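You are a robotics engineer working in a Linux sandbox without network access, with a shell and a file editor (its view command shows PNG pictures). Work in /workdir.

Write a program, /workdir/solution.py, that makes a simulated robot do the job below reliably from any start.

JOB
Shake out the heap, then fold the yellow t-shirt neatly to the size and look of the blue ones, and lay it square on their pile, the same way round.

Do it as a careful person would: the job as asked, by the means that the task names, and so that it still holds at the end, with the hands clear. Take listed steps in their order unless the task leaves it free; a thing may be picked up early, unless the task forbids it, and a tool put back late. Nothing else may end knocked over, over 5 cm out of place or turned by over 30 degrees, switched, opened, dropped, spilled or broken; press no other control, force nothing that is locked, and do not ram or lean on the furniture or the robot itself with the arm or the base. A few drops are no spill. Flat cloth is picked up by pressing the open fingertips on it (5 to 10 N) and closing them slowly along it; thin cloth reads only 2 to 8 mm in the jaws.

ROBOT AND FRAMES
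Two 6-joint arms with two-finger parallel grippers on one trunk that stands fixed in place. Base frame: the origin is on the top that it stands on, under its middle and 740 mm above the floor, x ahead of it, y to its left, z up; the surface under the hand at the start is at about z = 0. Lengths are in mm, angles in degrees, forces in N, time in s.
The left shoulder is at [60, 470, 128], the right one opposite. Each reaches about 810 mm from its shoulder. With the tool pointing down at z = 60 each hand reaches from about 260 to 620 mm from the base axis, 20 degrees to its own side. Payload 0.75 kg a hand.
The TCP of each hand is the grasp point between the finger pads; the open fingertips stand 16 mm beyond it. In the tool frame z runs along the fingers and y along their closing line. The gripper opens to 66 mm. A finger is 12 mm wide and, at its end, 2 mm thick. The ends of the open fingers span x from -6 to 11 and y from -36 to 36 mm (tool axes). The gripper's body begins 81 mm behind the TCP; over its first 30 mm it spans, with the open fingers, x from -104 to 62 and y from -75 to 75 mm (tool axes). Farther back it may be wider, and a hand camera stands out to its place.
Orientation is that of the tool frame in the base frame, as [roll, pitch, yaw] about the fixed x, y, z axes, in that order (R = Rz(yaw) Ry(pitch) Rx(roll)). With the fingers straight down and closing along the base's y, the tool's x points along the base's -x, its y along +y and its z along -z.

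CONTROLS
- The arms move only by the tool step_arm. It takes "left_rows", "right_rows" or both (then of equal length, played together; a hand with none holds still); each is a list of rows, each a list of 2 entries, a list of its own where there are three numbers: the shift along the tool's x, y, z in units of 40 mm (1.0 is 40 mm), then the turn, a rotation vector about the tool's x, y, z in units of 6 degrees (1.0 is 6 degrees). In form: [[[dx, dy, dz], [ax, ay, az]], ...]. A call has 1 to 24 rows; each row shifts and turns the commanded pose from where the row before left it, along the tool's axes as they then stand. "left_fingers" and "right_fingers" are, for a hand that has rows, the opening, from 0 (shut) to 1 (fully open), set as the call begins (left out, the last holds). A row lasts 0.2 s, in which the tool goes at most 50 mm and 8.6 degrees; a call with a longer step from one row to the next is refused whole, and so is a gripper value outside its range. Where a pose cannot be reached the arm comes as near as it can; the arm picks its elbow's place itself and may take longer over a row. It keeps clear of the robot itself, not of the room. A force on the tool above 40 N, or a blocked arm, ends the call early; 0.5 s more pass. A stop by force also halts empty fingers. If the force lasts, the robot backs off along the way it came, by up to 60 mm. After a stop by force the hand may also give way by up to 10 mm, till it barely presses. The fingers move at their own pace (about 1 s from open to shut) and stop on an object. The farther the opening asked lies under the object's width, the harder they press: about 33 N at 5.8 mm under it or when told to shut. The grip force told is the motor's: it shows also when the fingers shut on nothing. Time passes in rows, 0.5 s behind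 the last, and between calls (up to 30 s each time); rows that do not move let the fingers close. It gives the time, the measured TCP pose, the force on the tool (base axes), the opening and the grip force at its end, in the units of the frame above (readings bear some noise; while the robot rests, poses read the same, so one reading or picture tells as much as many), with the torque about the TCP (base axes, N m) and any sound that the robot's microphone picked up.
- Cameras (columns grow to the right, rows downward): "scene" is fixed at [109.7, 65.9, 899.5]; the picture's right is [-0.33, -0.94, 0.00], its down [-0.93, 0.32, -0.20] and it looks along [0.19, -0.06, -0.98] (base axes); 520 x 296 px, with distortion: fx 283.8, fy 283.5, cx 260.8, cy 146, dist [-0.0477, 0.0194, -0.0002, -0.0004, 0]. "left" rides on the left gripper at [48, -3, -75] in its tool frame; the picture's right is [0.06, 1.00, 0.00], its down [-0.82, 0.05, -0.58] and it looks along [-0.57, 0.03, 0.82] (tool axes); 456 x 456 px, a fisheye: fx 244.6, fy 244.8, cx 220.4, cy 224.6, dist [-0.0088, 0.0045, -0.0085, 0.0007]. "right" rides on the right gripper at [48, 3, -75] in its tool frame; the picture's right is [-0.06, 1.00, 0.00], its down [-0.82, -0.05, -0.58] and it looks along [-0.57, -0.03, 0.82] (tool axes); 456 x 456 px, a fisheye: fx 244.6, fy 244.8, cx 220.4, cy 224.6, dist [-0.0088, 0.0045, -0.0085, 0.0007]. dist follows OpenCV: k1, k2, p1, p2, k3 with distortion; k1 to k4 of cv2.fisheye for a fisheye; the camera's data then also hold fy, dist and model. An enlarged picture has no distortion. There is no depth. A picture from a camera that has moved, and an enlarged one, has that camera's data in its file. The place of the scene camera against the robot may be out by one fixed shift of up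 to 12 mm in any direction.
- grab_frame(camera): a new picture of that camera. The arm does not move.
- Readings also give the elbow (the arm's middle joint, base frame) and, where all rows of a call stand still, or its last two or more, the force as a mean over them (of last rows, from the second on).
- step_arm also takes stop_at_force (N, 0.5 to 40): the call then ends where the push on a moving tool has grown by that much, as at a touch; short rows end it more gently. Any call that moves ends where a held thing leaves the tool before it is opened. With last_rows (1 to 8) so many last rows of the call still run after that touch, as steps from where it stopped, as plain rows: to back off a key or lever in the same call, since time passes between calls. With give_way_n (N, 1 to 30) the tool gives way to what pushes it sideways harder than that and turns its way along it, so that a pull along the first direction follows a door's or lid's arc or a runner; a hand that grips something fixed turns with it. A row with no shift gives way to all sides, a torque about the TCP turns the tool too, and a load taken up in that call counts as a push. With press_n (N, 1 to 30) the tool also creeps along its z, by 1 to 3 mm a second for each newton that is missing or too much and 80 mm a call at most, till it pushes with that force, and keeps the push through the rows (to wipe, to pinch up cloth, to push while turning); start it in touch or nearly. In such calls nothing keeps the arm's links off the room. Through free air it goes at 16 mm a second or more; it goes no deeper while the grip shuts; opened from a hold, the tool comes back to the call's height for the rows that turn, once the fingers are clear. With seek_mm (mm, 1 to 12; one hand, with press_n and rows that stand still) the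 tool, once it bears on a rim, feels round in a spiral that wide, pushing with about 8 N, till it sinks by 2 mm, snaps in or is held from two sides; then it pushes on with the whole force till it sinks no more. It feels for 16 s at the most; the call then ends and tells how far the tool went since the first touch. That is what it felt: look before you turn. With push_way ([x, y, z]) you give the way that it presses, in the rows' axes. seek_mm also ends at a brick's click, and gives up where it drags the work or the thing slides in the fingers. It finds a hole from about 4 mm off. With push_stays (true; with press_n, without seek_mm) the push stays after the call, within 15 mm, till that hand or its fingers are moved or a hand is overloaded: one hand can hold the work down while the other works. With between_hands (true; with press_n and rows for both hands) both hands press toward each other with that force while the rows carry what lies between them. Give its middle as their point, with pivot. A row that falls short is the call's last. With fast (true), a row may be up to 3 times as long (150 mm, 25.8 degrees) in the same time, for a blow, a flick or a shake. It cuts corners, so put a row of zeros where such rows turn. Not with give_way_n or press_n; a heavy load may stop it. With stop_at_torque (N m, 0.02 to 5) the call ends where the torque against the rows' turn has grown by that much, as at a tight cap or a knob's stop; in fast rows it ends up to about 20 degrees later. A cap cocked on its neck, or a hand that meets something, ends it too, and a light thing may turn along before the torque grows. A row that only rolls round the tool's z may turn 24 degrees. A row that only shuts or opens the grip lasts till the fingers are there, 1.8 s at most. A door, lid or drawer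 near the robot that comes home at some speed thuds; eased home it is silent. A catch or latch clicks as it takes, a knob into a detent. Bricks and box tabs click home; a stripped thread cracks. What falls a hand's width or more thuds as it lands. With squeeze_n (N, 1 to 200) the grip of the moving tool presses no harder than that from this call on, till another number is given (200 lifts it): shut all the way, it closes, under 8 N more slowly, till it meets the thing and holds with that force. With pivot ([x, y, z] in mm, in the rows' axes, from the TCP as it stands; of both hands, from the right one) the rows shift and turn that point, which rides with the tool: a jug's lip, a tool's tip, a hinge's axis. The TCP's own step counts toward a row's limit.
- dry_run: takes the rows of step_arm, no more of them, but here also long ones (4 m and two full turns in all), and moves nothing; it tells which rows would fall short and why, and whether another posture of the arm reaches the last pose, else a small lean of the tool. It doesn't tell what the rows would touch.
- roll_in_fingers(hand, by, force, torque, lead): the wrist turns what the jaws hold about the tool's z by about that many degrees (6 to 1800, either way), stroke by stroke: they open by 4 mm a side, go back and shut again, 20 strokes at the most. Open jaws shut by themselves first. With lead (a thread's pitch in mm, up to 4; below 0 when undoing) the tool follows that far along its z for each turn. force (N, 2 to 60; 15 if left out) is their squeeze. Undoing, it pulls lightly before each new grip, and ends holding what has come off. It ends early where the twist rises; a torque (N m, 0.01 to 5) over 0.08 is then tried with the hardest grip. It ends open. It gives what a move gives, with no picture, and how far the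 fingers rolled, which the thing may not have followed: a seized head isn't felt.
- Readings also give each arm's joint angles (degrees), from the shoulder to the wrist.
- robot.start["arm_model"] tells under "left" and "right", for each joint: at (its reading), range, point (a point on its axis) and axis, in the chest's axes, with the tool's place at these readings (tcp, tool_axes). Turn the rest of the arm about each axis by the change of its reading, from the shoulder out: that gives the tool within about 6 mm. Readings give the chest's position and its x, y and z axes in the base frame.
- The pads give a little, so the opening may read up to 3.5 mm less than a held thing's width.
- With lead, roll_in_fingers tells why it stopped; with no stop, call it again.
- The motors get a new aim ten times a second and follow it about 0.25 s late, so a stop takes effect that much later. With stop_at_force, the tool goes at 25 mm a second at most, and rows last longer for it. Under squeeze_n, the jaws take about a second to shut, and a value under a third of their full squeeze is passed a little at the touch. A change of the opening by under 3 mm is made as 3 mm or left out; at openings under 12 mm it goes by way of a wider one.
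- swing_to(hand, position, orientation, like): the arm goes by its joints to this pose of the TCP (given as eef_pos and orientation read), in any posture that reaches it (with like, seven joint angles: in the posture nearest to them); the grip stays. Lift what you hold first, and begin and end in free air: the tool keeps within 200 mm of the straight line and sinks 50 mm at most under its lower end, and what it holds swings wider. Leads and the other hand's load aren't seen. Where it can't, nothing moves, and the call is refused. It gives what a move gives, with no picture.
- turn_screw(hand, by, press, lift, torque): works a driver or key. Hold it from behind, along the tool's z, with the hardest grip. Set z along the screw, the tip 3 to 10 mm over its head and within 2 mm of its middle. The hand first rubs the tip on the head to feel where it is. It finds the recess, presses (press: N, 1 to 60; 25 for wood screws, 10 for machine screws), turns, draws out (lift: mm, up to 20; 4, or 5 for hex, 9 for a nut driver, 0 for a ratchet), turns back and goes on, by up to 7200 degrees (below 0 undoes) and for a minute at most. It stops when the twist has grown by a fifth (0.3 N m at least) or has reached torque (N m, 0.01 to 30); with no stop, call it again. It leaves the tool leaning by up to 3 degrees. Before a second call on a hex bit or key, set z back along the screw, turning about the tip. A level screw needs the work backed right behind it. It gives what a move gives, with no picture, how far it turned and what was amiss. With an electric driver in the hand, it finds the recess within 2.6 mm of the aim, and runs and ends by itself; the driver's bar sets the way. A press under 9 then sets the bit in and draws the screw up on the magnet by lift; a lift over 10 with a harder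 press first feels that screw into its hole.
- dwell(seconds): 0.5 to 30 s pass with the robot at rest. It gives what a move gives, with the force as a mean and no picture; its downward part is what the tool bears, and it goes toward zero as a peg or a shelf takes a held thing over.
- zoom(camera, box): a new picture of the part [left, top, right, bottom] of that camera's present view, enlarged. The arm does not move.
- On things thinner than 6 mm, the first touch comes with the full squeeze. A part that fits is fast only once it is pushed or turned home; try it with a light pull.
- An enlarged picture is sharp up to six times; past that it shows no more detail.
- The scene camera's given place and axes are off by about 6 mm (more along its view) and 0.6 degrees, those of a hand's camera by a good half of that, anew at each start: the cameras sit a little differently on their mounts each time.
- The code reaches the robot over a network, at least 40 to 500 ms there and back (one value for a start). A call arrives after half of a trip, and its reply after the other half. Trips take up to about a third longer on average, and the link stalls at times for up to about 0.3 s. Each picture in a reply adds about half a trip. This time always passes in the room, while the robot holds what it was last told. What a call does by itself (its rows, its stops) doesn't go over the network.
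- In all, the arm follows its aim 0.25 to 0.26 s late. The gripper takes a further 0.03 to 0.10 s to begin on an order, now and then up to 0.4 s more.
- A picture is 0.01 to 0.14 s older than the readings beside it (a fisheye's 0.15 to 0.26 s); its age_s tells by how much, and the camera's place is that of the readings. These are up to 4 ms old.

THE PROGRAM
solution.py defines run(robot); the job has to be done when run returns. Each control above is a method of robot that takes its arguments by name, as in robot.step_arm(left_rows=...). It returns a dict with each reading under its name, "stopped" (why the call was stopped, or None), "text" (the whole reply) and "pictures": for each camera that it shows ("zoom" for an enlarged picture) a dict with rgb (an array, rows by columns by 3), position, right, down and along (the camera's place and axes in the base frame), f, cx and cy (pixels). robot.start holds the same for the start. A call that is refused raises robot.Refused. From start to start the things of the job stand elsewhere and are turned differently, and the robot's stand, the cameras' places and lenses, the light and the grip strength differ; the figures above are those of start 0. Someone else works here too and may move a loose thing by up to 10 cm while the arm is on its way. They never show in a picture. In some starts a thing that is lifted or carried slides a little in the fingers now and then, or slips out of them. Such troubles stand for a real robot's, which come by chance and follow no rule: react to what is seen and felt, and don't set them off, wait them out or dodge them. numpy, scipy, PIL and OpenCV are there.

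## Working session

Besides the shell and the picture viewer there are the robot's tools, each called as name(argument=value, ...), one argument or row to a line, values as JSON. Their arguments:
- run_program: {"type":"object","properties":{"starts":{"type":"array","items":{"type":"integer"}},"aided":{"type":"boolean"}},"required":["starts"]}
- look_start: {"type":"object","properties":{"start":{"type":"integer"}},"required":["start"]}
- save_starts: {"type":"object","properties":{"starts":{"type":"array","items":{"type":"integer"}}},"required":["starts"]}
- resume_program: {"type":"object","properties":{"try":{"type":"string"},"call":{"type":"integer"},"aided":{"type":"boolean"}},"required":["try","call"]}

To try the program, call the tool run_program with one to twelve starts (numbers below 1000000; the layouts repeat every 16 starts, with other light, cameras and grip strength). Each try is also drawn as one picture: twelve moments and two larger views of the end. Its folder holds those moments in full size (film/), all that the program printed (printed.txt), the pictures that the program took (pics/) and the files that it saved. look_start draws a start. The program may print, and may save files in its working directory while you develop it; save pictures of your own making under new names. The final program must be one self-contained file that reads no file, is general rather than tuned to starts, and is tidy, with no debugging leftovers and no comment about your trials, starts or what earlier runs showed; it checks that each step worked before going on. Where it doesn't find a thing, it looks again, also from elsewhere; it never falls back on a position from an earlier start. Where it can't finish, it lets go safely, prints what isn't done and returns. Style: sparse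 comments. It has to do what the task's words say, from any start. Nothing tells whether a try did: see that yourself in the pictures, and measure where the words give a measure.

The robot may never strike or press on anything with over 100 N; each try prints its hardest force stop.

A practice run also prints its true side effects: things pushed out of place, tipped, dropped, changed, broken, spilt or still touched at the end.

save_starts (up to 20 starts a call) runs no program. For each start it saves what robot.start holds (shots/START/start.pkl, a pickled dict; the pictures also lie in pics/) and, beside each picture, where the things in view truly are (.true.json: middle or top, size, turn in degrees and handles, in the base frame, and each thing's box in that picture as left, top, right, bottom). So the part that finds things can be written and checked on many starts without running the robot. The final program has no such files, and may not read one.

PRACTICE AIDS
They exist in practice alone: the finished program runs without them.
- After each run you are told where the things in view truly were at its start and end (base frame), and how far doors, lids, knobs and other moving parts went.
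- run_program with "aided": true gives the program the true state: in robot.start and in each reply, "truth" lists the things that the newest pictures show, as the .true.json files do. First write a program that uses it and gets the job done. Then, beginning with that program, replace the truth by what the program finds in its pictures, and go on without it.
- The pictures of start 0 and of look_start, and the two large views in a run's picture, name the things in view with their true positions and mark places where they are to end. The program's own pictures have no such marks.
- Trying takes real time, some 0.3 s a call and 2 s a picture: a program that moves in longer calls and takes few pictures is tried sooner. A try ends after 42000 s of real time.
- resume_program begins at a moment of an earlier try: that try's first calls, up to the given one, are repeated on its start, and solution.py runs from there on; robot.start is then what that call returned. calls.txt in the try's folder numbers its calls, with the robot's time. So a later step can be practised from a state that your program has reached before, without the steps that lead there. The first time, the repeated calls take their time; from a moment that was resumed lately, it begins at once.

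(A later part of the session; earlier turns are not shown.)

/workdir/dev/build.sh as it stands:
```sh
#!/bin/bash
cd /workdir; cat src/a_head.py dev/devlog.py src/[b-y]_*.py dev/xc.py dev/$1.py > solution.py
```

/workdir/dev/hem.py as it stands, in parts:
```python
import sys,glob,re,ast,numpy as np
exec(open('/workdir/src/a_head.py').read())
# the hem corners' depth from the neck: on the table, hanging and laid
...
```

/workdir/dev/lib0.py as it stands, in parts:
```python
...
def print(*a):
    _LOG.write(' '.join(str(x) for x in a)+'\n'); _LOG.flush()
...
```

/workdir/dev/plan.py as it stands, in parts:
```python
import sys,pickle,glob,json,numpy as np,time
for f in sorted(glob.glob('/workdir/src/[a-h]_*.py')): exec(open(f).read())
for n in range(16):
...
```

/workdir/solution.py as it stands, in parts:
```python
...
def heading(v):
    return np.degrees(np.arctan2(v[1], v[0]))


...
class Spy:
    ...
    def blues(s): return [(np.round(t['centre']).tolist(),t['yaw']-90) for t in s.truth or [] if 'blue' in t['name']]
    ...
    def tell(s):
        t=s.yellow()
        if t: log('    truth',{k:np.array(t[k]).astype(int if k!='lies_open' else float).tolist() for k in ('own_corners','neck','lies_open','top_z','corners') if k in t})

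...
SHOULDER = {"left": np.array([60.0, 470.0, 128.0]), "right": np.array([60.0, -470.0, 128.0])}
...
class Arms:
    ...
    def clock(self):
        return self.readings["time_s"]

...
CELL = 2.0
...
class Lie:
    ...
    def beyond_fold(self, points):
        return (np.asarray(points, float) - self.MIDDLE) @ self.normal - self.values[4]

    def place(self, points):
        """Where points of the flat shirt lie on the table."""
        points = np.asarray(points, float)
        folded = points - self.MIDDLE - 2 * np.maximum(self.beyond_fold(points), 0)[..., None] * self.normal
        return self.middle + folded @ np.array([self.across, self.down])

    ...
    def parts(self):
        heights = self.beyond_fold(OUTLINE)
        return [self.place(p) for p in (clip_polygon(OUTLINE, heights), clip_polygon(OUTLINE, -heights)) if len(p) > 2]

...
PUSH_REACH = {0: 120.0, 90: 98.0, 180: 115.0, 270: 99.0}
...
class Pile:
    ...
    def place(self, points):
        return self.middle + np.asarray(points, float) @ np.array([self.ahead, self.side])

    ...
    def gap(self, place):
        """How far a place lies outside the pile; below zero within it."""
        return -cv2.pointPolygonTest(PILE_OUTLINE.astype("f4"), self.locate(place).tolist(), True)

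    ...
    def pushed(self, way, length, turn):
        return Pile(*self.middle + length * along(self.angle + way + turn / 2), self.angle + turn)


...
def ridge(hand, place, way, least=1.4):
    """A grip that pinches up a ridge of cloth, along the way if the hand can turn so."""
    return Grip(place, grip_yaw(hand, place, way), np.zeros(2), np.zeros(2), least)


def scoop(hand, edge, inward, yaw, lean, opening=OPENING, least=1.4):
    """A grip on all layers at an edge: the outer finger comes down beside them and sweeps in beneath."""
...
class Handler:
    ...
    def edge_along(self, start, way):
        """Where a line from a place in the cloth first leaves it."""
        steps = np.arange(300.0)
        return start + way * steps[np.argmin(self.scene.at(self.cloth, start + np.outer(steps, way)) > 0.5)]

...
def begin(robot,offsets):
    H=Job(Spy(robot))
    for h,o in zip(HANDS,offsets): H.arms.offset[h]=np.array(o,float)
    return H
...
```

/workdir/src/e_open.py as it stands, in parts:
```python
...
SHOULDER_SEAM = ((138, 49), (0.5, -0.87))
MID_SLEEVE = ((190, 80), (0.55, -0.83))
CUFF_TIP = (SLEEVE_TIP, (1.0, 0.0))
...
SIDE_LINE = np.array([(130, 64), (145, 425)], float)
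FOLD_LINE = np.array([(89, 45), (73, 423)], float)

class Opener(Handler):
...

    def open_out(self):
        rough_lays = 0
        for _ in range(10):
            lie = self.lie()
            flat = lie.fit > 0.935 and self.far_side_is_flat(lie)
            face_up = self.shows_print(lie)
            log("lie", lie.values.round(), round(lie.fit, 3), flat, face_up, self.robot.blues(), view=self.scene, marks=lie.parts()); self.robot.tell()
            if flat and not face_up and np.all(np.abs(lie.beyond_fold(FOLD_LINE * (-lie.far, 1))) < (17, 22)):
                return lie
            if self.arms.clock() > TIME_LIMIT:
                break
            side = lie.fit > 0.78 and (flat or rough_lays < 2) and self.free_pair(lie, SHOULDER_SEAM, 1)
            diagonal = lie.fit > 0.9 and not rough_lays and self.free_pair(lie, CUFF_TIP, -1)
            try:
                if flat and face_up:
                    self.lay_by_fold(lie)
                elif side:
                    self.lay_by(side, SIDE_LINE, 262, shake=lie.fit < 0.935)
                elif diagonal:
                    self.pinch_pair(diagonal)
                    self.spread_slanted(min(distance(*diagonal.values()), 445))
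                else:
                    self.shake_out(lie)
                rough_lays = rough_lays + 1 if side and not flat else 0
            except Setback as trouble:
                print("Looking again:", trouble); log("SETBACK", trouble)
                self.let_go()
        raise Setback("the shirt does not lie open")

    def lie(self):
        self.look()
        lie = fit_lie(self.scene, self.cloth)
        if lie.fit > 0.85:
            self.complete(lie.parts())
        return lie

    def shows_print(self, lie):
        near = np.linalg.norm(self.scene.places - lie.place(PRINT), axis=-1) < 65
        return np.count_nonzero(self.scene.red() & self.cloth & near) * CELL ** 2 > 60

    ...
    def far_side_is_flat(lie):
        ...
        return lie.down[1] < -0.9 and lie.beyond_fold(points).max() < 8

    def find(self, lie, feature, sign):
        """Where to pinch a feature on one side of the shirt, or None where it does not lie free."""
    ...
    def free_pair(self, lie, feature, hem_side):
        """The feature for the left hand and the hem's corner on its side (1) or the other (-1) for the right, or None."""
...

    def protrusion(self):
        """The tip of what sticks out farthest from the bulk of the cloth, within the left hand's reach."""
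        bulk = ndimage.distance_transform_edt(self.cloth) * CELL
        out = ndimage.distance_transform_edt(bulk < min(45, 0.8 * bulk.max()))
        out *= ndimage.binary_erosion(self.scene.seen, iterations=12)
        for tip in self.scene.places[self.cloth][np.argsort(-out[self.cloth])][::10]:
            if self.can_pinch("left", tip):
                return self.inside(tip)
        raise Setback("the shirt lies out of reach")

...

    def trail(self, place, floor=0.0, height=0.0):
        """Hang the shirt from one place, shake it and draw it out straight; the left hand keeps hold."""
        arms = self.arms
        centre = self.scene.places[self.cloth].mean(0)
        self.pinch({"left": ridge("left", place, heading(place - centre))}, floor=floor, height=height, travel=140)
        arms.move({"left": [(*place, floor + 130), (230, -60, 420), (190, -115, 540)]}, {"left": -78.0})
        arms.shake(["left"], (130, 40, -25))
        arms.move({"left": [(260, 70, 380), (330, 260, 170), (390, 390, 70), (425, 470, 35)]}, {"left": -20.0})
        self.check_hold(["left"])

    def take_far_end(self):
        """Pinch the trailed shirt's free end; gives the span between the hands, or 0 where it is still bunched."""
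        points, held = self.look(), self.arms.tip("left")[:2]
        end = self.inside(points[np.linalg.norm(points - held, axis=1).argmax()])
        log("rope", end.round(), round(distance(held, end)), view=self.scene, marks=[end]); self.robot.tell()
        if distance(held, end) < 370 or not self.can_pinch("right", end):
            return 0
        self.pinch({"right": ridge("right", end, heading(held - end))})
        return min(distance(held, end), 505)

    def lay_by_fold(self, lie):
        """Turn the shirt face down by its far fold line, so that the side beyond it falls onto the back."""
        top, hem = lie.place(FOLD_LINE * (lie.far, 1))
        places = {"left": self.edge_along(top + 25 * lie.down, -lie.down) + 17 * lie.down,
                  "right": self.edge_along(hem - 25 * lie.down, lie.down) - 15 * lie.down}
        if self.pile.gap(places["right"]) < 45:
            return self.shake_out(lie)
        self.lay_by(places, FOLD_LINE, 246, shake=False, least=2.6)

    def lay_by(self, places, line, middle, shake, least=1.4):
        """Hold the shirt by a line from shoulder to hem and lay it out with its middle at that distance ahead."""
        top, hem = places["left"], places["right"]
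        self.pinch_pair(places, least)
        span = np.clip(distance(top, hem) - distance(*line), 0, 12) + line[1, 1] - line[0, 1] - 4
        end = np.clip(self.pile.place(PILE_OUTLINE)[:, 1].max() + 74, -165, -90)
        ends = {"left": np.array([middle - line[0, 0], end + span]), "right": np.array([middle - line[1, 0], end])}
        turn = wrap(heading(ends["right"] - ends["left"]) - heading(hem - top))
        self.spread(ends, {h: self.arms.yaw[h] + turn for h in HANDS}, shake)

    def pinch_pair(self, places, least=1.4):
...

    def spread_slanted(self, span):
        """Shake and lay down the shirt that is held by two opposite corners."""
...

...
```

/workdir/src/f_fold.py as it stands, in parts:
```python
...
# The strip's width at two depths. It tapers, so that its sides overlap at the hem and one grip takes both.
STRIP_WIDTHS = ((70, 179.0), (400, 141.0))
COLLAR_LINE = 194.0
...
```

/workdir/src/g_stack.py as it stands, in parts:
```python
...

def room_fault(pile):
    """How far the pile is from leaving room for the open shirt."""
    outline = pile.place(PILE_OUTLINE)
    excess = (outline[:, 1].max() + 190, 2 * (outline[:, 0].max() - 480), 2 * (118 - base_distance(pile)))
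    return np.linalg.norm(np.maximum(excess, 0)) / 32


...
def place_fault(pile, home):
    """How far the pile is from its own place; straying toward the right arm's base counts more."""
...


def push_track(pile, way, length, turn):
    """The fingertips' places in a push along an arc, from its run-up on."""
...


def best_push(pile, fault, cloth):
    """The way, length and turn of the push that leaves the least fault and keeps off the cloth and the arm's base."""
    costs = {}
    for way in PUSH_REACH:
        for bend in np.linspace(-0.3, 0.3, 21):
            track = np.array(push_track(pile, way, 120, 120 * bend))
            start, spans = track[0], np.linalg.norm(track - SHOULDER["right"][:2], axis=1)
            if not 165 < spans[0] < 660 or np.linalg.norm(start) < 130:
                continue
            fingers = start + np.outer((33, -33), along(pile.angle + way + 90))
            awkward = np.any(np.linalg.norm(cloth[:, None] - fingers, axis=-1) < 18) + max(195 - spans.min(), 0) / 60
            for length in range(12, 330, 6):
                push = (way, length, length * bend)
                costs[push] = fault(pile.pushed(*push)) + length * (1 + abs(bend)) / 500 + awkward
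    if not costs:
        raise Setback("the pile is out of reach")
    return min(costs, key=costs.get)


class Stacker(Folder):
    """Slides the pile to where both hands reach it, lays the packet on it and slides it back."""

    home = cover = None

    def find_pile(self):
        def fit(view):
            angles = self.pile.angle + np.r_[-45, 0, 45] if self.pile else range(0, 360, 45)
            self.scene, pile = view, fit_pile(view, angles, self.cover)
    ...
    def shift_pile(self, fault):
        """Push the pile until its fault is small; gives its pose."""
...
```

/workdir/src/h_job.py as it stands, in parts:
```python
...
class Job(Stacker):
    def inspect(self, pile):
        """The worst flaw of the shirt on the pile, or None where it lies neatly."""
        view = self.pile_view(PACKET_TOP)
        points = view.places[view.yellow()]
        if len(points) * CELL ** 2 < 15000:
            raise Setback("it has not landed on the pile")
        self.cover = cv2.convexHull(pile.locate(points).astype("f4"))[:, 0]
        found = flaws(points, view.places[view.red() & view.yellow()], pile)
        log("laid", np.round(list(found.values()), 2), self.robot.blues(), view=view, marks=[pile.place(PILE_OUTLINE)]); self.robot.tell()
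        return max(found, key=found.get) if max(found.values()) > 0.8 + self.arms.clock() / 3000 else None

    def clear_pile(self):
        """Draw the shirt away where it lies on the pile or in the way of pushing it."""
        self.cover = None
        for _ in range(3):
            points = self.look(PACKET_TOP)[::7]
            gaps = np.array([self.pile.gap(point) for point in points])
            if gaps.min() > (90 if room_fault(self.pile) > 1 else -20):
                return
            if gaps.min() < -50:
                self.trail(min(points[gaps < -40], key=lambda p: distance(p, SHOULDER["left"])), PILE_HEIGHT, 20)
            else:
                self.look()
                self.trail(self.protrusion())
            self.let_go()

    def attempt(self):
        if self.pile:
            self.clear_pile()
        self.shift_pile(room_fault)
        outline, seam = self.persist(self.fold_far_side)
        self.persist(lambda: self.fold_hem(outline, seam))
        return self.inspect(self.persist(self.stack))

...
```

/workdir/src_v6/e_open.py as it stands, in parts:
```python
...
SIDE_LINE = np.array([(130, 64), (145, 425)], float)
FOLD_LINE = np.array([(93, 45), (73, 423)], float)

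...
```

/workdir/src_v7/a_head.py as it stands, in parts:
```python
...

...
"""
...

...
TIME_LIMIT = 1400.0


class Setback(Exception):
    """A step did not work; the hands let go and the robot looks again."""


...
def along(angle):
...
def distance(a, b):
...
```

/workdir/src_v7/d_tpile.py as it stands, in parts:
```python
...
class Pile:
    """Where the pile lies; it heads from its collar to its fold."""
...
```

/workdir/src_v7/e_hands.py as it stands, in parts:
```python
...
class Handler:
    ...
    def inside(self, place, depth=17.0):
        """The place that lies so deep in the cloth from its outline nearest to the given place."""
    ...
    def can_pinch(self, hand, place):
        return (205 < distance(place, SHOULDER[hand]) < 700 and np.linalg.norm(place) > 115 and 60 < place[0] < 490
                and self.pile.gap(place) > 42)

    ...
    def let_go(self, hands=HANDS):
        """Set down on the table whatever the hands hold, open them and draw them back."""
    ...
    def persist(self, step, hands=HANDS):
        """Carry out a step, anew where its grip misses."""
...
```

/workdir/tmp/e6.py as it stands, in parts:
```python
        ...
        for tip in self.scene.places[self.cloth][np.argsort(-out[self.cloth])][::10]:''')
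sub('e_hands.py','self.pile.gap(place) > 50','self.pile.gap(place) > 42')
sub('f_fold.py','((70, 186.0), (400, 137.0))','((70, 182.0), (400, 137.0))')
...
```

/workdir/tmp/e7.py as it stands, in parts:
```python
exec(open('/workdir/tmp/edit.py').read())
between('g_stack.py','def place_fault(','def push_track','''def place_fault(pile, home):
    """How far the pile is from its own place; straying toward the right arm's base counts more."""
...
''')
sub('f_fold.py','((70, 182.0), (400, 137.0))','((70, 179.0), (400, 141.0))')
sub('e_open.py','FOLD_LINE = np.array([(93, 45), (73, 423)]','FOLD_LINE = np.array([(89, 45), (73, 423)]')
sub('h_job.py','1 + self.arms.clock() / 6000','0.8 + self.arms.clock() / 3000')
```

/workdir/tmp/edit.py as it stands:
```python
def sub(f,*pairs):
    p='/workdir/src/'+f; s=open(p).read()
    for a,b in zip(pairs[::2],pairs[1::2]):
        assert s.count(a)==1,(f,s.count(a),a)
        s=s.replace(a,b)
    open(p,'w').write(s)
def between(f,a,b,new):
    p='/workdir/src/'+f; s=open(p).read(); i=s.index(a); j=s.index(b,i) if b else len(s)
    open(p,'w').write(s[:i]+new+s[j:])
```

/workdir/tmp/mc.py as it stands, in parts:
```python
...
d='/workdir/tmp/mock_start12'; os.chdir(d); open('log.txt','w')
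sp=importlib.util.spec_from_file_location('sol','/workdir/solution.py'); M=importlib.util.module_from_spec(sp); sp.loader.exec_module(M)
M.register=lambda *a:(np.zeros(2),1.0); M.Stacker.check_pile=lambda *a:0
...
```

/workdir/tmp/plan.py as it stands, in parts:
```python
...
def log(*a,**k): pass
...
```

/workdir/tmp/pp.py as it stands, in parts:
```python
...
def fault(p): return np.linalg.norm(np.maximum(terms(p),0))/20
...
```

```bash
cd /workdir && cat > tmp/e8.py <<'E'
exec(open('/workdir/tmp/edit.py').read())
sub('e_open.py','(89, 45), (73, 423)','(93, 45), (73, 423)')
between('e_open.py','    def open_out(self):','    def lie(self):','''    def open_out(self):
        lays, rough_lays, by_fold, correction = 0, 0, False, np.zeros(2)
        for _ in range(12):
            lie = self.lie()
            flat = lie.fit > 0.935 and self.far_side_is_flat(lie)
            face_up = self.shows_print(lie)
            errors = lie.beyond_fold(FOLD_LINE * (-lie.far, 1))
            log("lie", lie.values.round(), round(lie.fit, 3), flat, face_up, errors.round(), self.robot.blues(), view=self.scene, marks=lie.parts()); self.robot.tell()
            if flat and not face_up:
                if np.all(np.abs(errors) < (17, 22)):
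                    return lie
                correction = np.clip(correction + 0.6 * errors * by_fold, -18, 18)
            if self.arms.clock() > TIME_LIMIT:
                break
            by_fold = flat and face_up
            side = lie.fit > 0.78 and (flat or rough_lays < 2) and self.free_pair(lie, SHOULDER_SEAM, 1)
            diagonal = lie.fit > 0.9 and not rough_lays and self.free_pair(lie, CUFF_TIP, -1)
            try:
                if by_fold:
                    self.lay_by_fold(lie, correction)
                elif side:
                    self.lay_by(side, SIDE_LINE, 262, shake=lie.fit < 0.935)
                elif diagonal:
                    self.pinch_pair(diagonal)
                    self.spread_slanted(min(distance(*diagonal.values()), 445))
                else:
                    self.shake_out(lie, lays)
                lays, rough_lays = lays + 1, rough_lays + 1 if side and not flat else 0
            except Setback as trouble:
                print("Looking again:", trouble); log("SETBACK", trouble)
                lays = 0
                self.let_go()
        raise Setback("the shirt does not lie open")

''')
between('e_open.py','    def protrusion(self):','    def trail(self','''    def protrusion(self, bias=(0, 0)):
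        """The tip of what sticks out farthest from the bulk of the cloth, within the left hand's reach."""
        bulk = ndimage.distance_transform_edt(self.cloth) * CELL
        out = ndimage.distance_transform_edt(bulk < min(45, 0.8 * bulk.max())) + self.scene.places @ bias
        out[~ndimage.binary_erosion(self.scene.seen, iterations=12)] = -np.inf
        for tip in self.scene.places[self.cloth][np.argsort(-out[self.cloth])][::10]:
            if self.can_pinch("left", tip):
                return self.inside(tip)
        raise Setback("the shirt lies out of reach")

    def shake_out(self, lie, lays):
        """Hang the shirt from a sleeve, then from there and its farthest corner, and lay it down."""
        sleeves = [self.find(lie, MID_SLEEVE, sign) for sign in (1, -1) if lie.fit > 0.78 and abs(lie.values[4]) > 15]
        sleeves = [place for place in sleeves if place is not None and self.can_pinch("left", place)]
        # Once it has been laid down, the corners that were not held lie on its far side.
        bias = 3 * along(25 * (-1) ** lays) * (lays > 0)
        self.trail(max(sleeves, key=lambda place: place[0]) if sleeves else self.protrusion(bias))
        self.spread_slanted(self.persist(self.take_far_end, ["right"]))

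''')
sub('e_open.py','''"""Pinch the trailed shirt's free end; gives the span between the hands, or 0 where it is still bunched."""''','''"""Pinch the trailed shirt's free end; gives the span between the hands."""''',
'''< 370 or not self.can_pinch("right", end):
            return 0''','''< 325 or not self.can_pinch("right", end):
            raise Setback("the shirt is still bunched")''',
'def lay_by_fold(self, lie):','def lay_by_fold(self, lie, correction):',
'top, hem = lie.place(FOLD_LINE * (lie.far, 1))','top, hem = lie.place((FOLD_LINE + np.outer(correction, (1, 0))) * (lie.far, 1))',
'''< 45:
            return self.shake_out(lie)''','''< 36:
            return self.shake_out(lie, 1)''',
'.max() + 74, -165, -90)','.max() + 82, -165, -88)')
sub('e_hands.py','self.pile.gap(place) > 42','self.pile.gap(place) > 33')
sub('f_fold.py','((70, 179.0), (400, 141.0))','((70, 182.0), (400, 138.0))')
between('g_stack.py','def best_push(','class Stacker','''def awkwardness(pile, way, bend, cloth):
    """How near the cloth and the arm's base a push comes; infinite where it cannot begin."""
    track = np.array(push_track(pile, way, 120, 120 * bend))
    start, spans = track[0], np.linalg.norm(track - SHOULDER["right"][:2], axis=1)
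    if not (215 if way == 0 else 165) < spans[0] < 660 or np.linalg.norm(start) < 130:
        return np.inf
    fingers = start + np.outer((33, -33), along(pile.angle + way + 90))
    return np.any(np.linalg.norm(cloth[:, None] - fingers, axis=-1) < 18) + max(195 - spans.min(), 0) / 60


def best_push(pile, fault, cloth):
    """The way, length and turn of the push that leaves the least fault, alone or with a like push back."""
    costs = {}
    for way in PUSH_REACH:
        back = (way + 180) % 360
        for bend in np.linspace(-0.3, 0.3, 21):
            first, second = (awkwardness(pile, w, bend, cloth) for w in (way, back))
            for length in range(12, 330, 6):
                there, effort = pile.pushed(way, length, length * bend), length * (1 + abs(bend)) / 500
                returned = fault(there.pushed(back, length, length * bend)) + second + effort + 0.35
                costs[way, length, length * bend] = min(fault(there), returned) + first + effort
    if min(costs.values()) == np.inf:
        raise Setback("the pile is out of reach")
    return min(costs, key=costs.get)


''')
sub('h_job.py','0.8 + self.arms.clock() / 3000','0.9 + self.arms.clock() / 5000',
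'''min(points[gaps < -40], key=lambda p: distance(p, SHOULDER["left"]))''','''self.inside(self.pile.place((-110, 110)), 24)''',
'''        self.shift_pile(room_fault)
''','''        self.shift_pile(self.room_fault)
''','(90 if room_fault(self.pile) > 1 else -20)','(90 if self.room_fault(self.pile) > 1 else -20)',
'''    def clear_pile(self):''','''    def room_fault(self, pile):
        return np.hypot(crowding(pile), place_fault(pile, self.home) / 5 if self.home else 0)

    def clear_pile(self):''')
sub('g_stack.py','def room_fault(pile):','def crowding(pile):')
sub('a_head.py','1400.0','2000.0')
E
python3 tmp/e8.py
cat > dev/final.py <<'E'
import glob,re,ast,sys
s=''.join(open(f).read() for f in sorted(glob.glob('/workdir/src/[a-h]_*.py')))
out=[]
for l in s.split('\n'):
    if re.match(r'\s*(log|snap)\(',l): continue
    l=re.sub(r'; (log\(.*|self\.robot\.tell\(\))$','',l)
    out.append(l)
s=re.sub(r'\n{4,}','\n\n\n','\n'.join(out))
ast.parse(s)
assert not re.search(r'\blog\(|snap\(|\.tell\(|\.blues\(|truth|open\(',s)
long=[l for l in s.split('\n') if len(l)>122]
print(len(s.split('\n')),'lines;',len(long),'long'); [print(len(l),l) for l in long]
open(sys.argv[1] if len(sys.argv)>1 else '/workdir/solution.py','w').write(s)
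E
python3 dev/final.py tmp/final.py; python3 -m pyflakes tmp/final.py 2>&1 | head; cat dev/plan.py; cat dev/x17.py
```

```text
1295 lines; 1 long
123         grips = {"left": ridge("left", self.edge_along(tip - 22 * sleeve + 20 * cuff, -cuff) + 16 * cuff, heading(sleeve)),
python3.13: No module named pyflakes
import sys,pickle,glob,json,numpy as np,time
for f in sorted(glob.glob('/workdir/src/[a-h]_*.py')): exec(open(f).read())
for n in range(16):
    T=[t for f in glob.glob(f'/workdir/shots/{n}/pics/*.true.json')+glob.glob(f'/workdir/shots/{n+16}/pics/*.true.json') for t in json.load(open(f))['things'] if 'blue' in t['name']]
    if not T: print(n,'none'); continue
    T=max(T,key=lambda t:t['centre'][2]); P=Pile(*T['centre'][:2],T['yaw']-90); C=np.array([(172,-15),(332,15)]); t=time.time()
    f=lambda p:reach_fault(p,C); a=best_push(P,f,np.zeros((0,2))); Q=P.pushed(*a); g=lambda p:place_fault(p,P); b=best_push(Q,g,np.zeros((0,2))); R=Q.pushed(*b)
    print(n,P.middle,P.angle,'base',round(base_distance(P)),'push',np.round(a),'start',round(distance(push_track(P,*a)[0],SHOULDER['right'])),'->',Q.middle.round(),round(Q.angle),round(f(Q),2),'back',np.round(b),(R.middle-P.middle).round(),round(R.angle-P.angle),round(g(R),2),round(time.time()-t,1))
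TIME_LIMIT=520.0; ROUND_TIME=220.0
def run(robot):
    undone=Job(Spy(robot)).do(); log("END",undone); print("END",undone)
```

```bash
cd /workdir && python3 dev/plan.py; cat > tmp/p2.py <<'E'
import glob,time
for f in sorted(glob.glob('/workdir/src/[a-h]_*.py')): exec(open(f).read())
for home,P in ((Pile(325,-299,21),Pile(322,-296,2)),(Pile(268,-294,33),Pile(262,-290,12)),(Pile(283,-318,28),Pile(280,-315,10)),(Pile(305,-332,-24),Pile(305,-330,-3))):
    g=lambda p:place_fault(p,home)
    for i in range(4):
        if g(P)<1+.12*i: break
        t=time.time(); b=best_push(P,g,np.zeros((0,2))); P=P.pushed(*b); print(np.round(b),(P.middle-home.middle).round(),round(P.angle-home.angle),round(g(P),2),round(time.time()-t,1))
    print()
E
python3 tmp/p2.py; bash dev/build.sh x17; python3 dev/mock.py 12 14:12:1 14:12:3 37:61:7 14:12:7 14:12:10 30:0:14 30:0:17 30:0:17 30:0:17 30:0:19 30:0:20 30:0:22 30:0:20 30:0:20 30:0:22 30:0:20 30:0:20 30:0:22 30:0:20 30:0:28 | tail
```

```text
0 [ 310. -349.] 3.0 base 154 push [ 90. 150.   9.] start 268 -> [ 290. -200.] 12 0.0 back [270. 144.  -9.] [-0.  6.] 0 0.31 0.5
1 [ 339. -425.] -9.0 base 160 push [ 90. 228.  27.] start 291 -> [ 320. -198.] 18 0.0 back [270. 228. -27.] [0. 0.] 0 0.02 0.5
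2 [ 305. -359.] 25.0 base 161 push [ 90. 180. -27.] start 294 -> [ 269. -183.] -2 0.0 back [270. 180.  27.] [-0.  0.] 0 0.0 0.5
3 [ 325. -299.] 21.0 base 195 push [90. 96. -6.] start 314 -> [ 295. -208.] 15 0.0 back [270.  96.   6.] [0. 0.] 0 0.0 0.5
4 [ 308. -346.] 27.0 base 170 push [ 90. 168. -25.] start 301 -> [ 266. -183.] 2 0.0 back [270. 168.  25.] [0. 0.] 0 0.0 0.5
5 [ 330. -344.] -5.0 base 176 push [ 90. 150.  22.] start 277 -> [ 314. -195.] 17 0.0 back [270. 150. -22.] [0. 0.] 0 0.0 0.6
6 [ 305. -332.] -24.0 base 162 push [ 90. 138.  41.] start 219 -> [ 313. -194.] 17 0.0 back [270. 138. -41.] [0. 0.] 0 0.0 0.6
7 [ 304. -425.] 10.0 base 142 push [ 90. 234.  -7.] start 287 -> [ 278. -192.] 3 0.01 back [270. 234.   7.] [-0.  0.] 0 0.35 0.5
8 [ 268. -294.] 33.0 base 157 push [ 90. 126. -38.] start 260 -> [ 237. -172.] -5 0.4 back [270. 126.  38.] [0. 0.] 0 0.18 0.5
9 [ 307. -360.] -4.0 base 148 push [ 90. 168.  15.] start 252 -> [ 297. -192.] 11 0.0 back [270. 162. -15.] [0. 6.] 1 0.29 0.5
10 [ 283. -318.] 28.0 base 155 push [ 90. 132. -32.] start 267 -> [ 255. -189.] -4 0.0 back [270. 132.  32.] [-0.  0.] 0 0.27 0.5
11 [ 316. -422.] -11.0 base 137 push [ 90. 222.  27.] start 264 -> [ 307. -200.] 16 0.0 back [270. 216. -26.] [1. 6.] 1 0.32 0.6
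12 [ 323. -369.] -18.0 base 157 push [ 90. 174.  37.] start 247 -> [ 322. -195.] 19 0.0 back [270. 174. -37.] [0. 0.] 0 0.17 0.6
13 [ 273. -326.] 3.0 base 136 push [ 90. 144.  -4.] start 217 -> [ 271. -182.] -1 0.0 back [270. 138.   4.] [-0.  6.] 0 0.31 0.6
14 [ 325. -353.] -2.0 base 166 push [ 90. 156.  19.] start 278 -> [ 305. -198.] 17 0.0 back [270. 156. -19.] [0. 0.] 0 0.0 0.5
15 [ 254. -301.] -4.0 base 133 push [ 90. 108.   3.] start 188 -> [ 258. -193.] -1 0.0 back [270. 102.  -3.] [0. 6.] 0 0.25 0.5
[90. 30.  9.] [-6. 33.] -10 1.44 0.3
[270.  36.  10.] [ 3. -2.] 0 0.15 0.3

[90. 36. 11.] [-17.  38.] -10 1.74 0.3
[270.  42.  10.] [3. 1.] 0 0.12 0.3

[90. 30.  9.] [-11.  32.] -9 1.43 0.3
[270.  36.  10.] [ 4. -1.] 1 0.17 0.3

[270.  30.  -9.] [ -4. -28.] 12 1.72 0.3
[90. 30. -4.] [3. 1.] 8 0.51 0.3

Looking again: the shirt is still bunched
Looking again: the shirt is still bunched
Looking again: the shirt is still bunched
Looking again: the shirt is still bunched
Looking again: the shirt is still bunched
Looking again: the shirt is still bunched
Looking again: the shirt is still bunched
Looking again: the shirt is still bunched
END the shirt is not folded and stacked: the shirt does not lie open
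mock done 226 calls 533 s; cpu 10.2
```

```bash
cd /workdir && grep -v '^  ' tmp/mock_start12/log.txt | cut -c1-150 | head -30
```

```text
<v01> lie [179. -91. 199. 180.   0.] 0.432 False False [-93. -73.] [([323.0, -369.0, 31.0], -18.0), ([313.0, -370.0, 10.0], -21.0)]
<v02> sight left [127. -36.] [0. 0.] 1.0 [0. 0. 3.]
<v03> rope [206.  86.] 442
<v04> sight right [206.  86.] [0. 0.] 1.0 [0. 0. 3.]
<v05> lie [205.  83. 354. 273.  90.] 0.952 False False [  90. -289.] [([273.0, -326.0, 31.0], 3.0), ([261.0, -332.0, 10.0], 0.0)]
<v06> lay [163. 290.] [392. -86.] 441
<v07> sight left [163. 290.] [0. 0.] 1.0 [0.  0.  1.5]
<v08> sight right [392. -86.] [0. 0.] 1.0 [0.  0.  1.5]
<v09> lie [138.  81. 225.  44.  37.] 0.802 False True [-93. 156.] [([323.0, -369.0, 31.0], -18.0), ([313.0, -370.0, 10.0], -21.0)]
<v10> lay [340.  96.] [ 106. -131.] 326
<v11> sight left [340.  96.] [0. 0.] 1.0 [0.  0.  0.8]
<v12> sight right [ 106. -131.] [0. 0.] 1.0 [0.  0.  0.8]
<v13> lie [195.  77. 263.  16. 159.] 0.964 True False [-119.  -31.] [([323.0, -369.0, 31.0], -18.0), ([313.0, -370.0, 10.0], -21.0)]
<v14> lay [353. 214.] [ 308. -144.] 360
<v15> sight left [353. 214.] [0. 0.] 1.0 [0.  0.  0.4]
<v16> sight right [ 308. -144.] [0. 0.] 1.0 [0.  0.  0.4]
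<v17> lie [224.  33. 271.   3.  81.] 0.974 True False [3. 2.] [([310.0, -349.0, 31.0], 3.0), ([298.0, -355.0, 10.0], 1.0)]
<v18> sight left [441. 148.] [0. 0.] 1.0 [0.  0.  0.2]
<v19> sight right [ 382. -159.] [0. 0.] 1.0 [0.  0.  0.2]
<v20> strip 439 [182, 165, 142] 2.2 -4
<v21> sight right [ 230. -173.] [0. 0.] 1.0 [0.  0.  0.2]
SETBACK the right hand has not got all the cloth
<v22> strip 439 [182, 165, 142] 2.2 -4
<v23> sight right [ 230. -173.] [0. 0.] 1.0 [0.  0.  0.2]
SETBACK the right hand has not got all the cloth
<v24> strip 439 [182, 165, 142] 2.2 -4
<v25> sight right [ 230. -173.] [0. 0.] 1.0 [0.  0.  0.2]
<v26> dragged [220. 151.] -79
<v27> half 217 [182, 165] 2.1 -79
push 90 174 37
```

```bash
cd /workdir && python3 - <<'E'
exec(open('/workdir/tmp/edit.py').read())
sub('f_fold.py','''        grips = {"left": ridge("left", self.edge_along(tip - 22 * sleeve + 20 * cuff, -cuff) + 16 * cuff, heading(sleeve)),
                 "right": scoop("right", self.edge_along(lie.place((lie.far * 100, 416)), out), -out, heading(-out) - 90,
                                -8 * out)}''','''        cuff_edge = self.edge_along(tip - 22 * sleeve + 20 * cuff, -cuff)
        side_edge = self.edge_along(lie.place((lie.far * 100, 416)), out)
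        grips = {"left": ridge("left", cuff_edge + 16 * cuff, heading(sleeve)),
                 "right": scoop("right", side_edge, -out, heading(-out) - 90, -8 * out)}''')
E
rm -rf src_v8; cp -r src src_v8; python3 dev/final.py; cp solution.py final_v8.py
```

```text
1296 lines; 0 long
```

run_program(
  starts=[112,113,114,115,116,118,119,120,121,124,125,127],
)

```text
start 112: the program ran to its end; ended at 250 s after 128 calls; force stops 0; side effects: none; picture: runs/043_start112/film.png
truly, at the start (base frame, mm): yellow t-shirt middle [224.0, 17.0, 32.0], its own corners (two of the hem, then the upper outer ends) [[220.0, 96.0, 1.0], [228.0, 24.0, 1.0], [126.0, -32.0, 1.0], [301.0, 72.0, 1.0]], the middle of its top edge [202.0, -67.0, 5.0], 21% lying open; folded blue t-shirt middle [310.0, -349.0, 31.0], turned 93.0 degrees; folded blue t-shirt middle [298.0, -355.0, 10.0], turned 91.0 degrees
truly, at the end (base frame, mm): yellow t-shirt middle [317.0, -351.0, 56.0], its own corners (two of the hem, then the upper outer ends) [[221.0, -381.0, 50.0], [234.0, -332.0, 50.0], [280.0, -397.0, 67.0], [265.0, -326.0, 51.0]], the middle of its top edge [209.0, -361.0, 43.0], 26% lying open; folded blue t-shirt middle [305.0, -345.0, 31.0], turned 95.0 degrees; folded blue t-shirt middle [293.0, -352.0, 10.0], turned 93.0 degrees

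start 113: the program ran to its end; ended at 215 s after 124 calls; force stops 0; side effects: none; picture: runs/043_start113/film.png
truly, at the start (base frame, mm): yellow t-shirt middle [252.0, -30.0, 35.0], its own corners (two of the hem, then the upper outer ends) [[208.0, -23.0, 1.0], [258.0, -3.0, 2.0], [368.0, -21.0, 1.0], [212.0, -88.0, 1.0]], the middle of its top edge [282.0, -31.0, 56.0], 18% lying open; folded blue t-shirt middle [339.0, -425.0, 31.0], turned 81.0 degrees; folded blue t-shirt middle [329.0, -422.0, 10.0], turned 79.0 degrees
truly, at the end (base frame, mm): yellow t-shirt middle [351.0, -406.0, 55.0], its own corners (two of the hem, then the upper outer ends) [[253.0, -436.0, 49.0], [265.0, -385.0, 52.0], [288.0, -446.0, 69.0], [287.0, -359.0, 61.0]], the middle of its top edge [246.0, -416.0, 45.0], 26% lying open; folded blue t-shirt middle [343.0, -410.0, 31.0], turned 88.0 degrees; folded blue t-shirt middle [332.0, -410.0, 10.0], turned 86.0 degrees

start 114: the program ran to its end; ended at 237 s after 122 calls; force stops 0; side effects: none; picture: runs/043_start114/film.png
truly, at the start (base frame, mm): yellow t-shirt middle [274.0, -33.0, 32.0], its own corners (two of the hem, then the upper outer ends) [[270.0, 46.0, 1.0], [278.0, -26.0, 1.0], [176.0, -82.0, 1.0], [351.0, 22.0, 1.0]], the middle of its top edge [252.0, -117.0, 5.0], 21% lying open; folded blue t-shirt middle [305.0, -359.0, 31.0], turned 115.0 degrees; folded blue t-shirt middle [298.0, -365.0, 10.0], turned 112.0 degrees
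truly, at the end (base frame, mm): yellow t-shirt middle [319.0, -343.0, 54.0], its own corners (two of the hem, then the upper outer ends) [[250.0, -407.0, 45.0], [232.0, -371.0, 51.0], [279.0, -398.0, 62.0], [238.0, -365.0, 52.0]], the middle of its top edge [217.0, -386.0, 43.0], 28% lying open; folded blue t-shirt middle [309.0, -348.0, 31.0], turned 118.0 degrees; folded blue t-shirt middle [302.0, -352.0, 10.0], turned 115.0 degrees

start 115: the program ran to its end; ended at 245 s after 127 calls; force stops 0; side effects: none; picture: runs/043_start115/film.png
truly, at the start (base frame, mm): yellow t-shirt middle [224.0, 17.0, 32.0], its own corners (two of the hem, then the upper outer ends) [[220.0, 96.0, 1.0], [228.0, 24.0, 1.0], [126.0, -32.0, 1.0], [301.0, 72.0, 1.0]], the middle of its top edge [202.0, -67.0, 5.0], 21% lying open; folded blue t-shirt middle [325.0, -299.0, 31.0], turned 111.0 degrees; folded blue t-shirt middle [317.0, -307.0, 10.0], turned 108.0 degrees
truly, at the end (base frame, mm): yellow t-shirt middle [335.0, -289.0, 55.0], its own corners (two of the hem, then the upper outer ends) [[245.0, -331.0, 50.0], [249.0, -311.0, 44.0], [289.0, -353.0, 65.0], [266.0, -272.0, 52.0]], the middle of its top edge [243.0, -342.0, 46.0], 26% lying open; folded blue t-shirt middle [324.0, -292.0, 31.0], turned 114.0 degrees; folded blue t-shirt middle [316.0, -296.0, 10.0], turned 112.0 degrees

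start 116: the program ran to its end; ended at 206 s after 114 calls; force stops 0; side effects: none; picture: runs/043_start116/film.png
truly, at the start (base frame, mm): yellow t-shirt middle [202.0, 20.0, 35.0], its own corners (two of the hem, then the upper outer ends) [[158.0, 27.0, 1.0], [208.0, 47.0, 2.0], [318.0, 29.0, 1.0], [162.0, -38.0, 1.0]], the middle of its top edge [232.0, 19.0, 56.0], 18% lying open; folded blue t-shirt middle [308.0, -346.0, 31.0], turned 117.0 degrees; folded blue t-shirt middle [302.0, -351.0, 10.0], turned 114.0 degrees
truly, at the end (base frame, mm): yellow t-shirt middle [317.0, -338.0, 56.0], its own corners (two of the hem, then the upper outer ends) [[248.0, -411.0, 46.0], [232.0, -355.0, 56.0], [282.0, -415.0, 61.0], [257.0, -332.0, 58.0]], the middle of its top edge [221.0, -389.0, 43.0], 27% lying open; folded blue t-shirt middle [311.0, -342.0, 31.0], turned 119.0 degrees; folded blue t-shirt middle [304.0, -347.0, 10.0], turned 117.0 degrees

start 118: the program ran to its end; ended at 219 s after 123 calls; force stops 0; side effects: none; picture: runs/043_start118/film.png
truly, at the start (base frame, mm): yellow t-shirt middle [228.0, 20.0, 35.0], its own corners (two of the hem, then the upper outer ends) [[272.0, 13.0, 1.0], [222.0, -7.0, 2.0], [112.0, 10.0, 1.0], [268.0, 78.0, 1.0]], the middle of its top edge [198.0, 21.0, 56.0], 18% lying open; folded blue t-shirt middle [305.0, -332.0, 31.0], turned 66.0 degrees; folded blue t-shirt middle [296.0, -337.0, 10.0], turned 64.0 degrees
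truly, at the end (base frame, mm): yellow t-shirt middle [311.0, -330.0, 55.0], its own corners (two of the hem, then the upper outer ends) [[205.0, -328.0, 44.0], [234.0, -315.0, 51.0], [233.0, -359.0, 64.0], [276.0, -270.0, 62.0]], the middle of its top edge [200.0, -316.0, 44.0], 27% lying open; folded blue t-shirt middle [303.0, -331.0, 31.0], turned 76.0 degrees; folded blue t-shirt middle [294.0, -327.0, 10.0], turned 75.0 degrees

start 119: the program ran to its end; ended at 250 s after 135 calls; force stops 0; side effects: none; picture: runs/043_start119/film.png
truly, at the start (base frame, mm): yellow t-shirt middle [256.0, -27.0, 32.0], its own corners (two of the hem, then the upper outer ends) [[260.0, -106.0, 1.0], [252.0, -34.0, 1.0], [354.0, 22.0, 1.0], [179.0, -82.0, 1.0]], the middle of its top edge [278.0, 57.0, 5.0], 21% lying open; folded blue t-shirt middle [304.0, -425.0, 31.0], turned 100.0 degrees; folded blue t-shirt middle [293.0, -437.0, 10.0], turned 98.0 degrees
truly, at the end (base frame, mm): yellow t-shirt middle [312.0, -424.0, 57.0], its own corners (two of the hem, then the upper outer ends) [[221.0, -482.0, 46.0], [237.0, -454.0, 50.0], [275.0, -501.0, 63.0], [272.0, -394.0, 51.0]], the middle of its top edge [214.0, -474.0, 46.0], 25% lying open; folded blue t-shirt middle [310.0, -425.0, 31.0], turned 109.0 degrees; folded blue t-shirt middle [302.0, -433.0, 10.0], turned 108.0 degrees

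start 120: the program ran to its end; ended at 660 s after 306 calls; force stops 0; side effects: none; picture: runs/043_start120/film.png
truly, at the start (base frame, mm): yellow t-shirt middle [252.0, 20.0, 35.0], its own corners (two of the hem, then the upper outer ends) [[208.0, 27.0, 1.0], [258.0, 47.0, 2.0], [368.0, 29.0, 1.0], [212.0, -38.0, 1.0]], the middle of its top edge [282.0, 19.0, 56.0], 18% lying open; folded blue t-shirt middle [269.0, -294.0, 31.0], turned 123.0 degrees; folded blue t-shirt middle [263.0, -299.0, 10.0], turned 120.0 degrees
truly, at the end (base frame, mm): yellow t-shirt middle [275.0, -281.0, 55.0], its own corners (two of the hem, then the upper outer ends) [[238.0, -402.0, 51.0], [165.0, -312.0, 46.0], [223.0, -357.0, 55.0], [216.0, -306.0, 50.0]], the middle of its top edge [189.0, -333.0, 47.0], 28% lying open; folded blue t-shirt middle [274.0, -280.0, 31.0], turned 129.0 degrees; folded blue t-shirt middle [269.0, -286.0, 10.0], turned 127.0 degrees
Pushing again: right hand out of reach, approached as far as the arm can
Starting over, as the shirt lies on the pile, but its size is off
Pushing again: right hand out of reach, approached as far as the arm can

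start 121: the program ran to its end; ended at 204 s after 122 calls; force stops 0; side effects: none; picture: runs/043_start121/film.png
truly, at the start (base frame, mm): yellow t-shirt middle [252.0, -30.0, 35.0], its own corners (two of the hem, then the upper outer ends) [[208.0, -23.0, 1.0], [258.0, -3.0, 2.0], [368.0, -21.0, 1.0], [212.0, -88.0, 1.0]], the middle of its top edge [282.0, -31.0, 56.0], 18% lying open; folded blue t-shirt middle [307.0, -360.0, 31.0], turned 86.0 degrees; folded blue t-shirt middle [297.0, -359.0, 10.0], turned 84.0 degrees
truly, at the end (base frame, mm): yellow t-shirt middle [336.0, -358.0, 56.0], its own corners (two of the hem, then the upper outer ends) [[239.0, -428.0, 48.0], [256.0, -374.0, 53.0], [258.0, -382.0, 59.0], [284.0, -321.0, 54.0]], the middle of its top edge [225.0, -362.0, 43.0], 26% lying open; folded blue t-shirt middle [321.0, -358.0, 31.0], turned 98.0 degrees; folded blue t-shirt middle [310.0, -368.0, 10.0], turned 96.0 degrees

start 124: the program ran to its end; ended at 266 s after 124 calls; force stops 0; side effects: none; picture: runs/043_start124/film.png
truly, at the start (base frame, mm): yellow t-shirt middle [224.0, 17.0, 32.0], its own corners (two of the hem, then the upper outer ends) [[220.0, 96.0, 1.0], [228.0, 24.0, 1.0], [126.0, -32.0, 1.0], [301.0, 72.0, 1.0]], the middle of its top edge [202.0, -67.0, 5.0], 21% lying open; folded blue t-shirt middle [323.0, -369.0, 31.0], turned 72.0 degrees; folded blue t-shirt middle [313.0, -371.0, 10.0], turned 69.0 degrees
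truly, at the end (base frame, mm): yellow t-shirt middle [321.0, -370.0, 56.0], its own corners (two of the hem, then the upper outer ends) [[227.0, -368.0, 47.0], [240.0, -349.0, 48.0], [253.0, -388.0, 63.0], [285.0, -325.0, 51.0]], the middle of its top edge [216.0, -350.0, 43.0], 26% lying open; folded blue t-shirt middle [309.0, -368.0, 31.0], turned 76.0 degrees; folded blue t-shirt middle [300.0, -364.0, 10.0], turned 75.0 degrees

start 125: the program ran to its end; ended at 241 s after 132 calls; force stops 0; side effects: none; picture: runs/043_start125/film.png
truly, at the start (base frame, mm): yellow t-shirt middle [274.0, 17.0, 32.0], its own corners (two of the hem, then the upper outer ends) [[270.0, 96.0, 1.0], [278.0, 24.0, 1.0], [176.0, -32.0, 1.0], [351.0, 72.0, 1.0]], the middle of its top edge [252.0, -67.0, 5.0], 21% lying open; folded blue t-shirt middle [273.0, -326.0, 31.0], turned 93.0 degrees; folded blue t-shirt middle [261.0, -332.0, 10.0], turned 90.0 degrees
truly, at the end (base frame, mm): yellow t-shirt middle [279.0, -308.0, 56.0], its own corners (two of the hem, then the upper outer ends) [[190.0, -353.0, 46.0], [194.0, -279.0, 48.0], [228.0, -350.0, 63.0], [237.0, -284.0, 50.0]], the middle of its top edge [167.0, -329.0, 43.0], 27% lying open; folded blue t-shirt middle [270.0, -310.0, 31.0], turned 97.0 degrees; folded blue t-shirt middle [258.0, -319.0, 10.0], turned 94.0 degrees

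start 127: the program ran to its end; ended at 368 s after 200 calls; force stops 0; side effects: none; picture: runs/043_start127/film.png
truly, at the start (base frame, mm): yellow t-shirt middle [228.0, 20.0, 35.0], its own corners (two of the hem, then the upper outer ends) [[272.0, 13.0, 1.0], [222.0, -7.0, 2.0], [112.0, 10.0, 1.0], [268.0, 78.0, 1.0]], the middle of its top edge [198.0, 21.0, 56.0], 18% lying open; folded blue t-shirt middle [254.0, -301.0, 31.0], turned 86.0 degrees; folded blue t-shirt middle [244.0, -301.0, 10.0], turned 84.0 degrees
truly, at the end (base frame, mm): yellow t-shirt middle [249.0, -285.0, 56.0], its own corners (two of the hem, then the upper outer ends) [[168.0, -341.0, 49.0], [159.0, -293.0, 48.0], [184.0, -351.0, 60.0], [180.0, -254.0, 56.0]], the middle of its top edge [146.0, -305.0, 43.0], 26% lying open; folded blue t-shirt middle [246.0, -284.0, 31.0], turned 99.0 degrees; folded blue t-shirt middle [235.0, -294.0, 10.0], turned 97.0 degrees
Looking again: the right hand has not got all the cloth
Looking again: the right hand has not got all the cloth
```

```bash
cd /workdir; ls runs/043_start112 runs/043_start112/film; ls runs/043_start112/pics | tail -8; cat runs/043_start112/pics/$(ls runs/043_start112/pics | grep json | tail -1) | head -30; tail -25 runs/043_start112/calls.txt | cut -c1-160
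```

```text
runs/043_start112:
calls.txt
film
film.png
pics
printed.txt
solution.py

runs/043_start112/film:
00_0s.png
01_14s.png
02_36s.png
03_49s.png
04_69s.png
05_88s.png
06_105s.png
07_136s.png
08_165s.png
09_186s.png
10_221s.png
11_250s.png
148_zoom.json
148_zoom.png
149_zoom.json
149_zoom.png
151_zoom.json
151_zoom.png
157_zoom.json
157_zoom.png
{"position": [57.7, 103.2, 870.9], "right": [-0.0566, -0.9984, 0.0], "down": [-0.9886, 0.0561, -0.1395], "along": [0.1393, -0.0079, -0.9902], "f": 558.4, "cx": 119.1, "cy": 218.9, "age_s": 0.101}104 205.8 s step_arm
105 207.6 s step_arm
106 209.9 s step_arm
107 214.2 s step_arm
108 214.5 s zoom
109 218.0 s step_arm
110 218.2 s zoom
111 220.9 s step_arm
112 222.4 s step_arm
113 222.6 s zoom
114 226.1 s step_arm
115 226.3 s zoom
116 228.4 s step_arm
117 229.7 s step_arm
118 231.1 s step_arm
119 234.6 s step_arm
120 234.8 s zoom
121 235.2 s zoom
122 238.8 s step_arm
123 239.1 s zoom
124 241.3 s step_arm
125 245.0 s step_arm
126 246.5 s step_arm
127 249.1 s step_arm
128 249.4 s zoom
```

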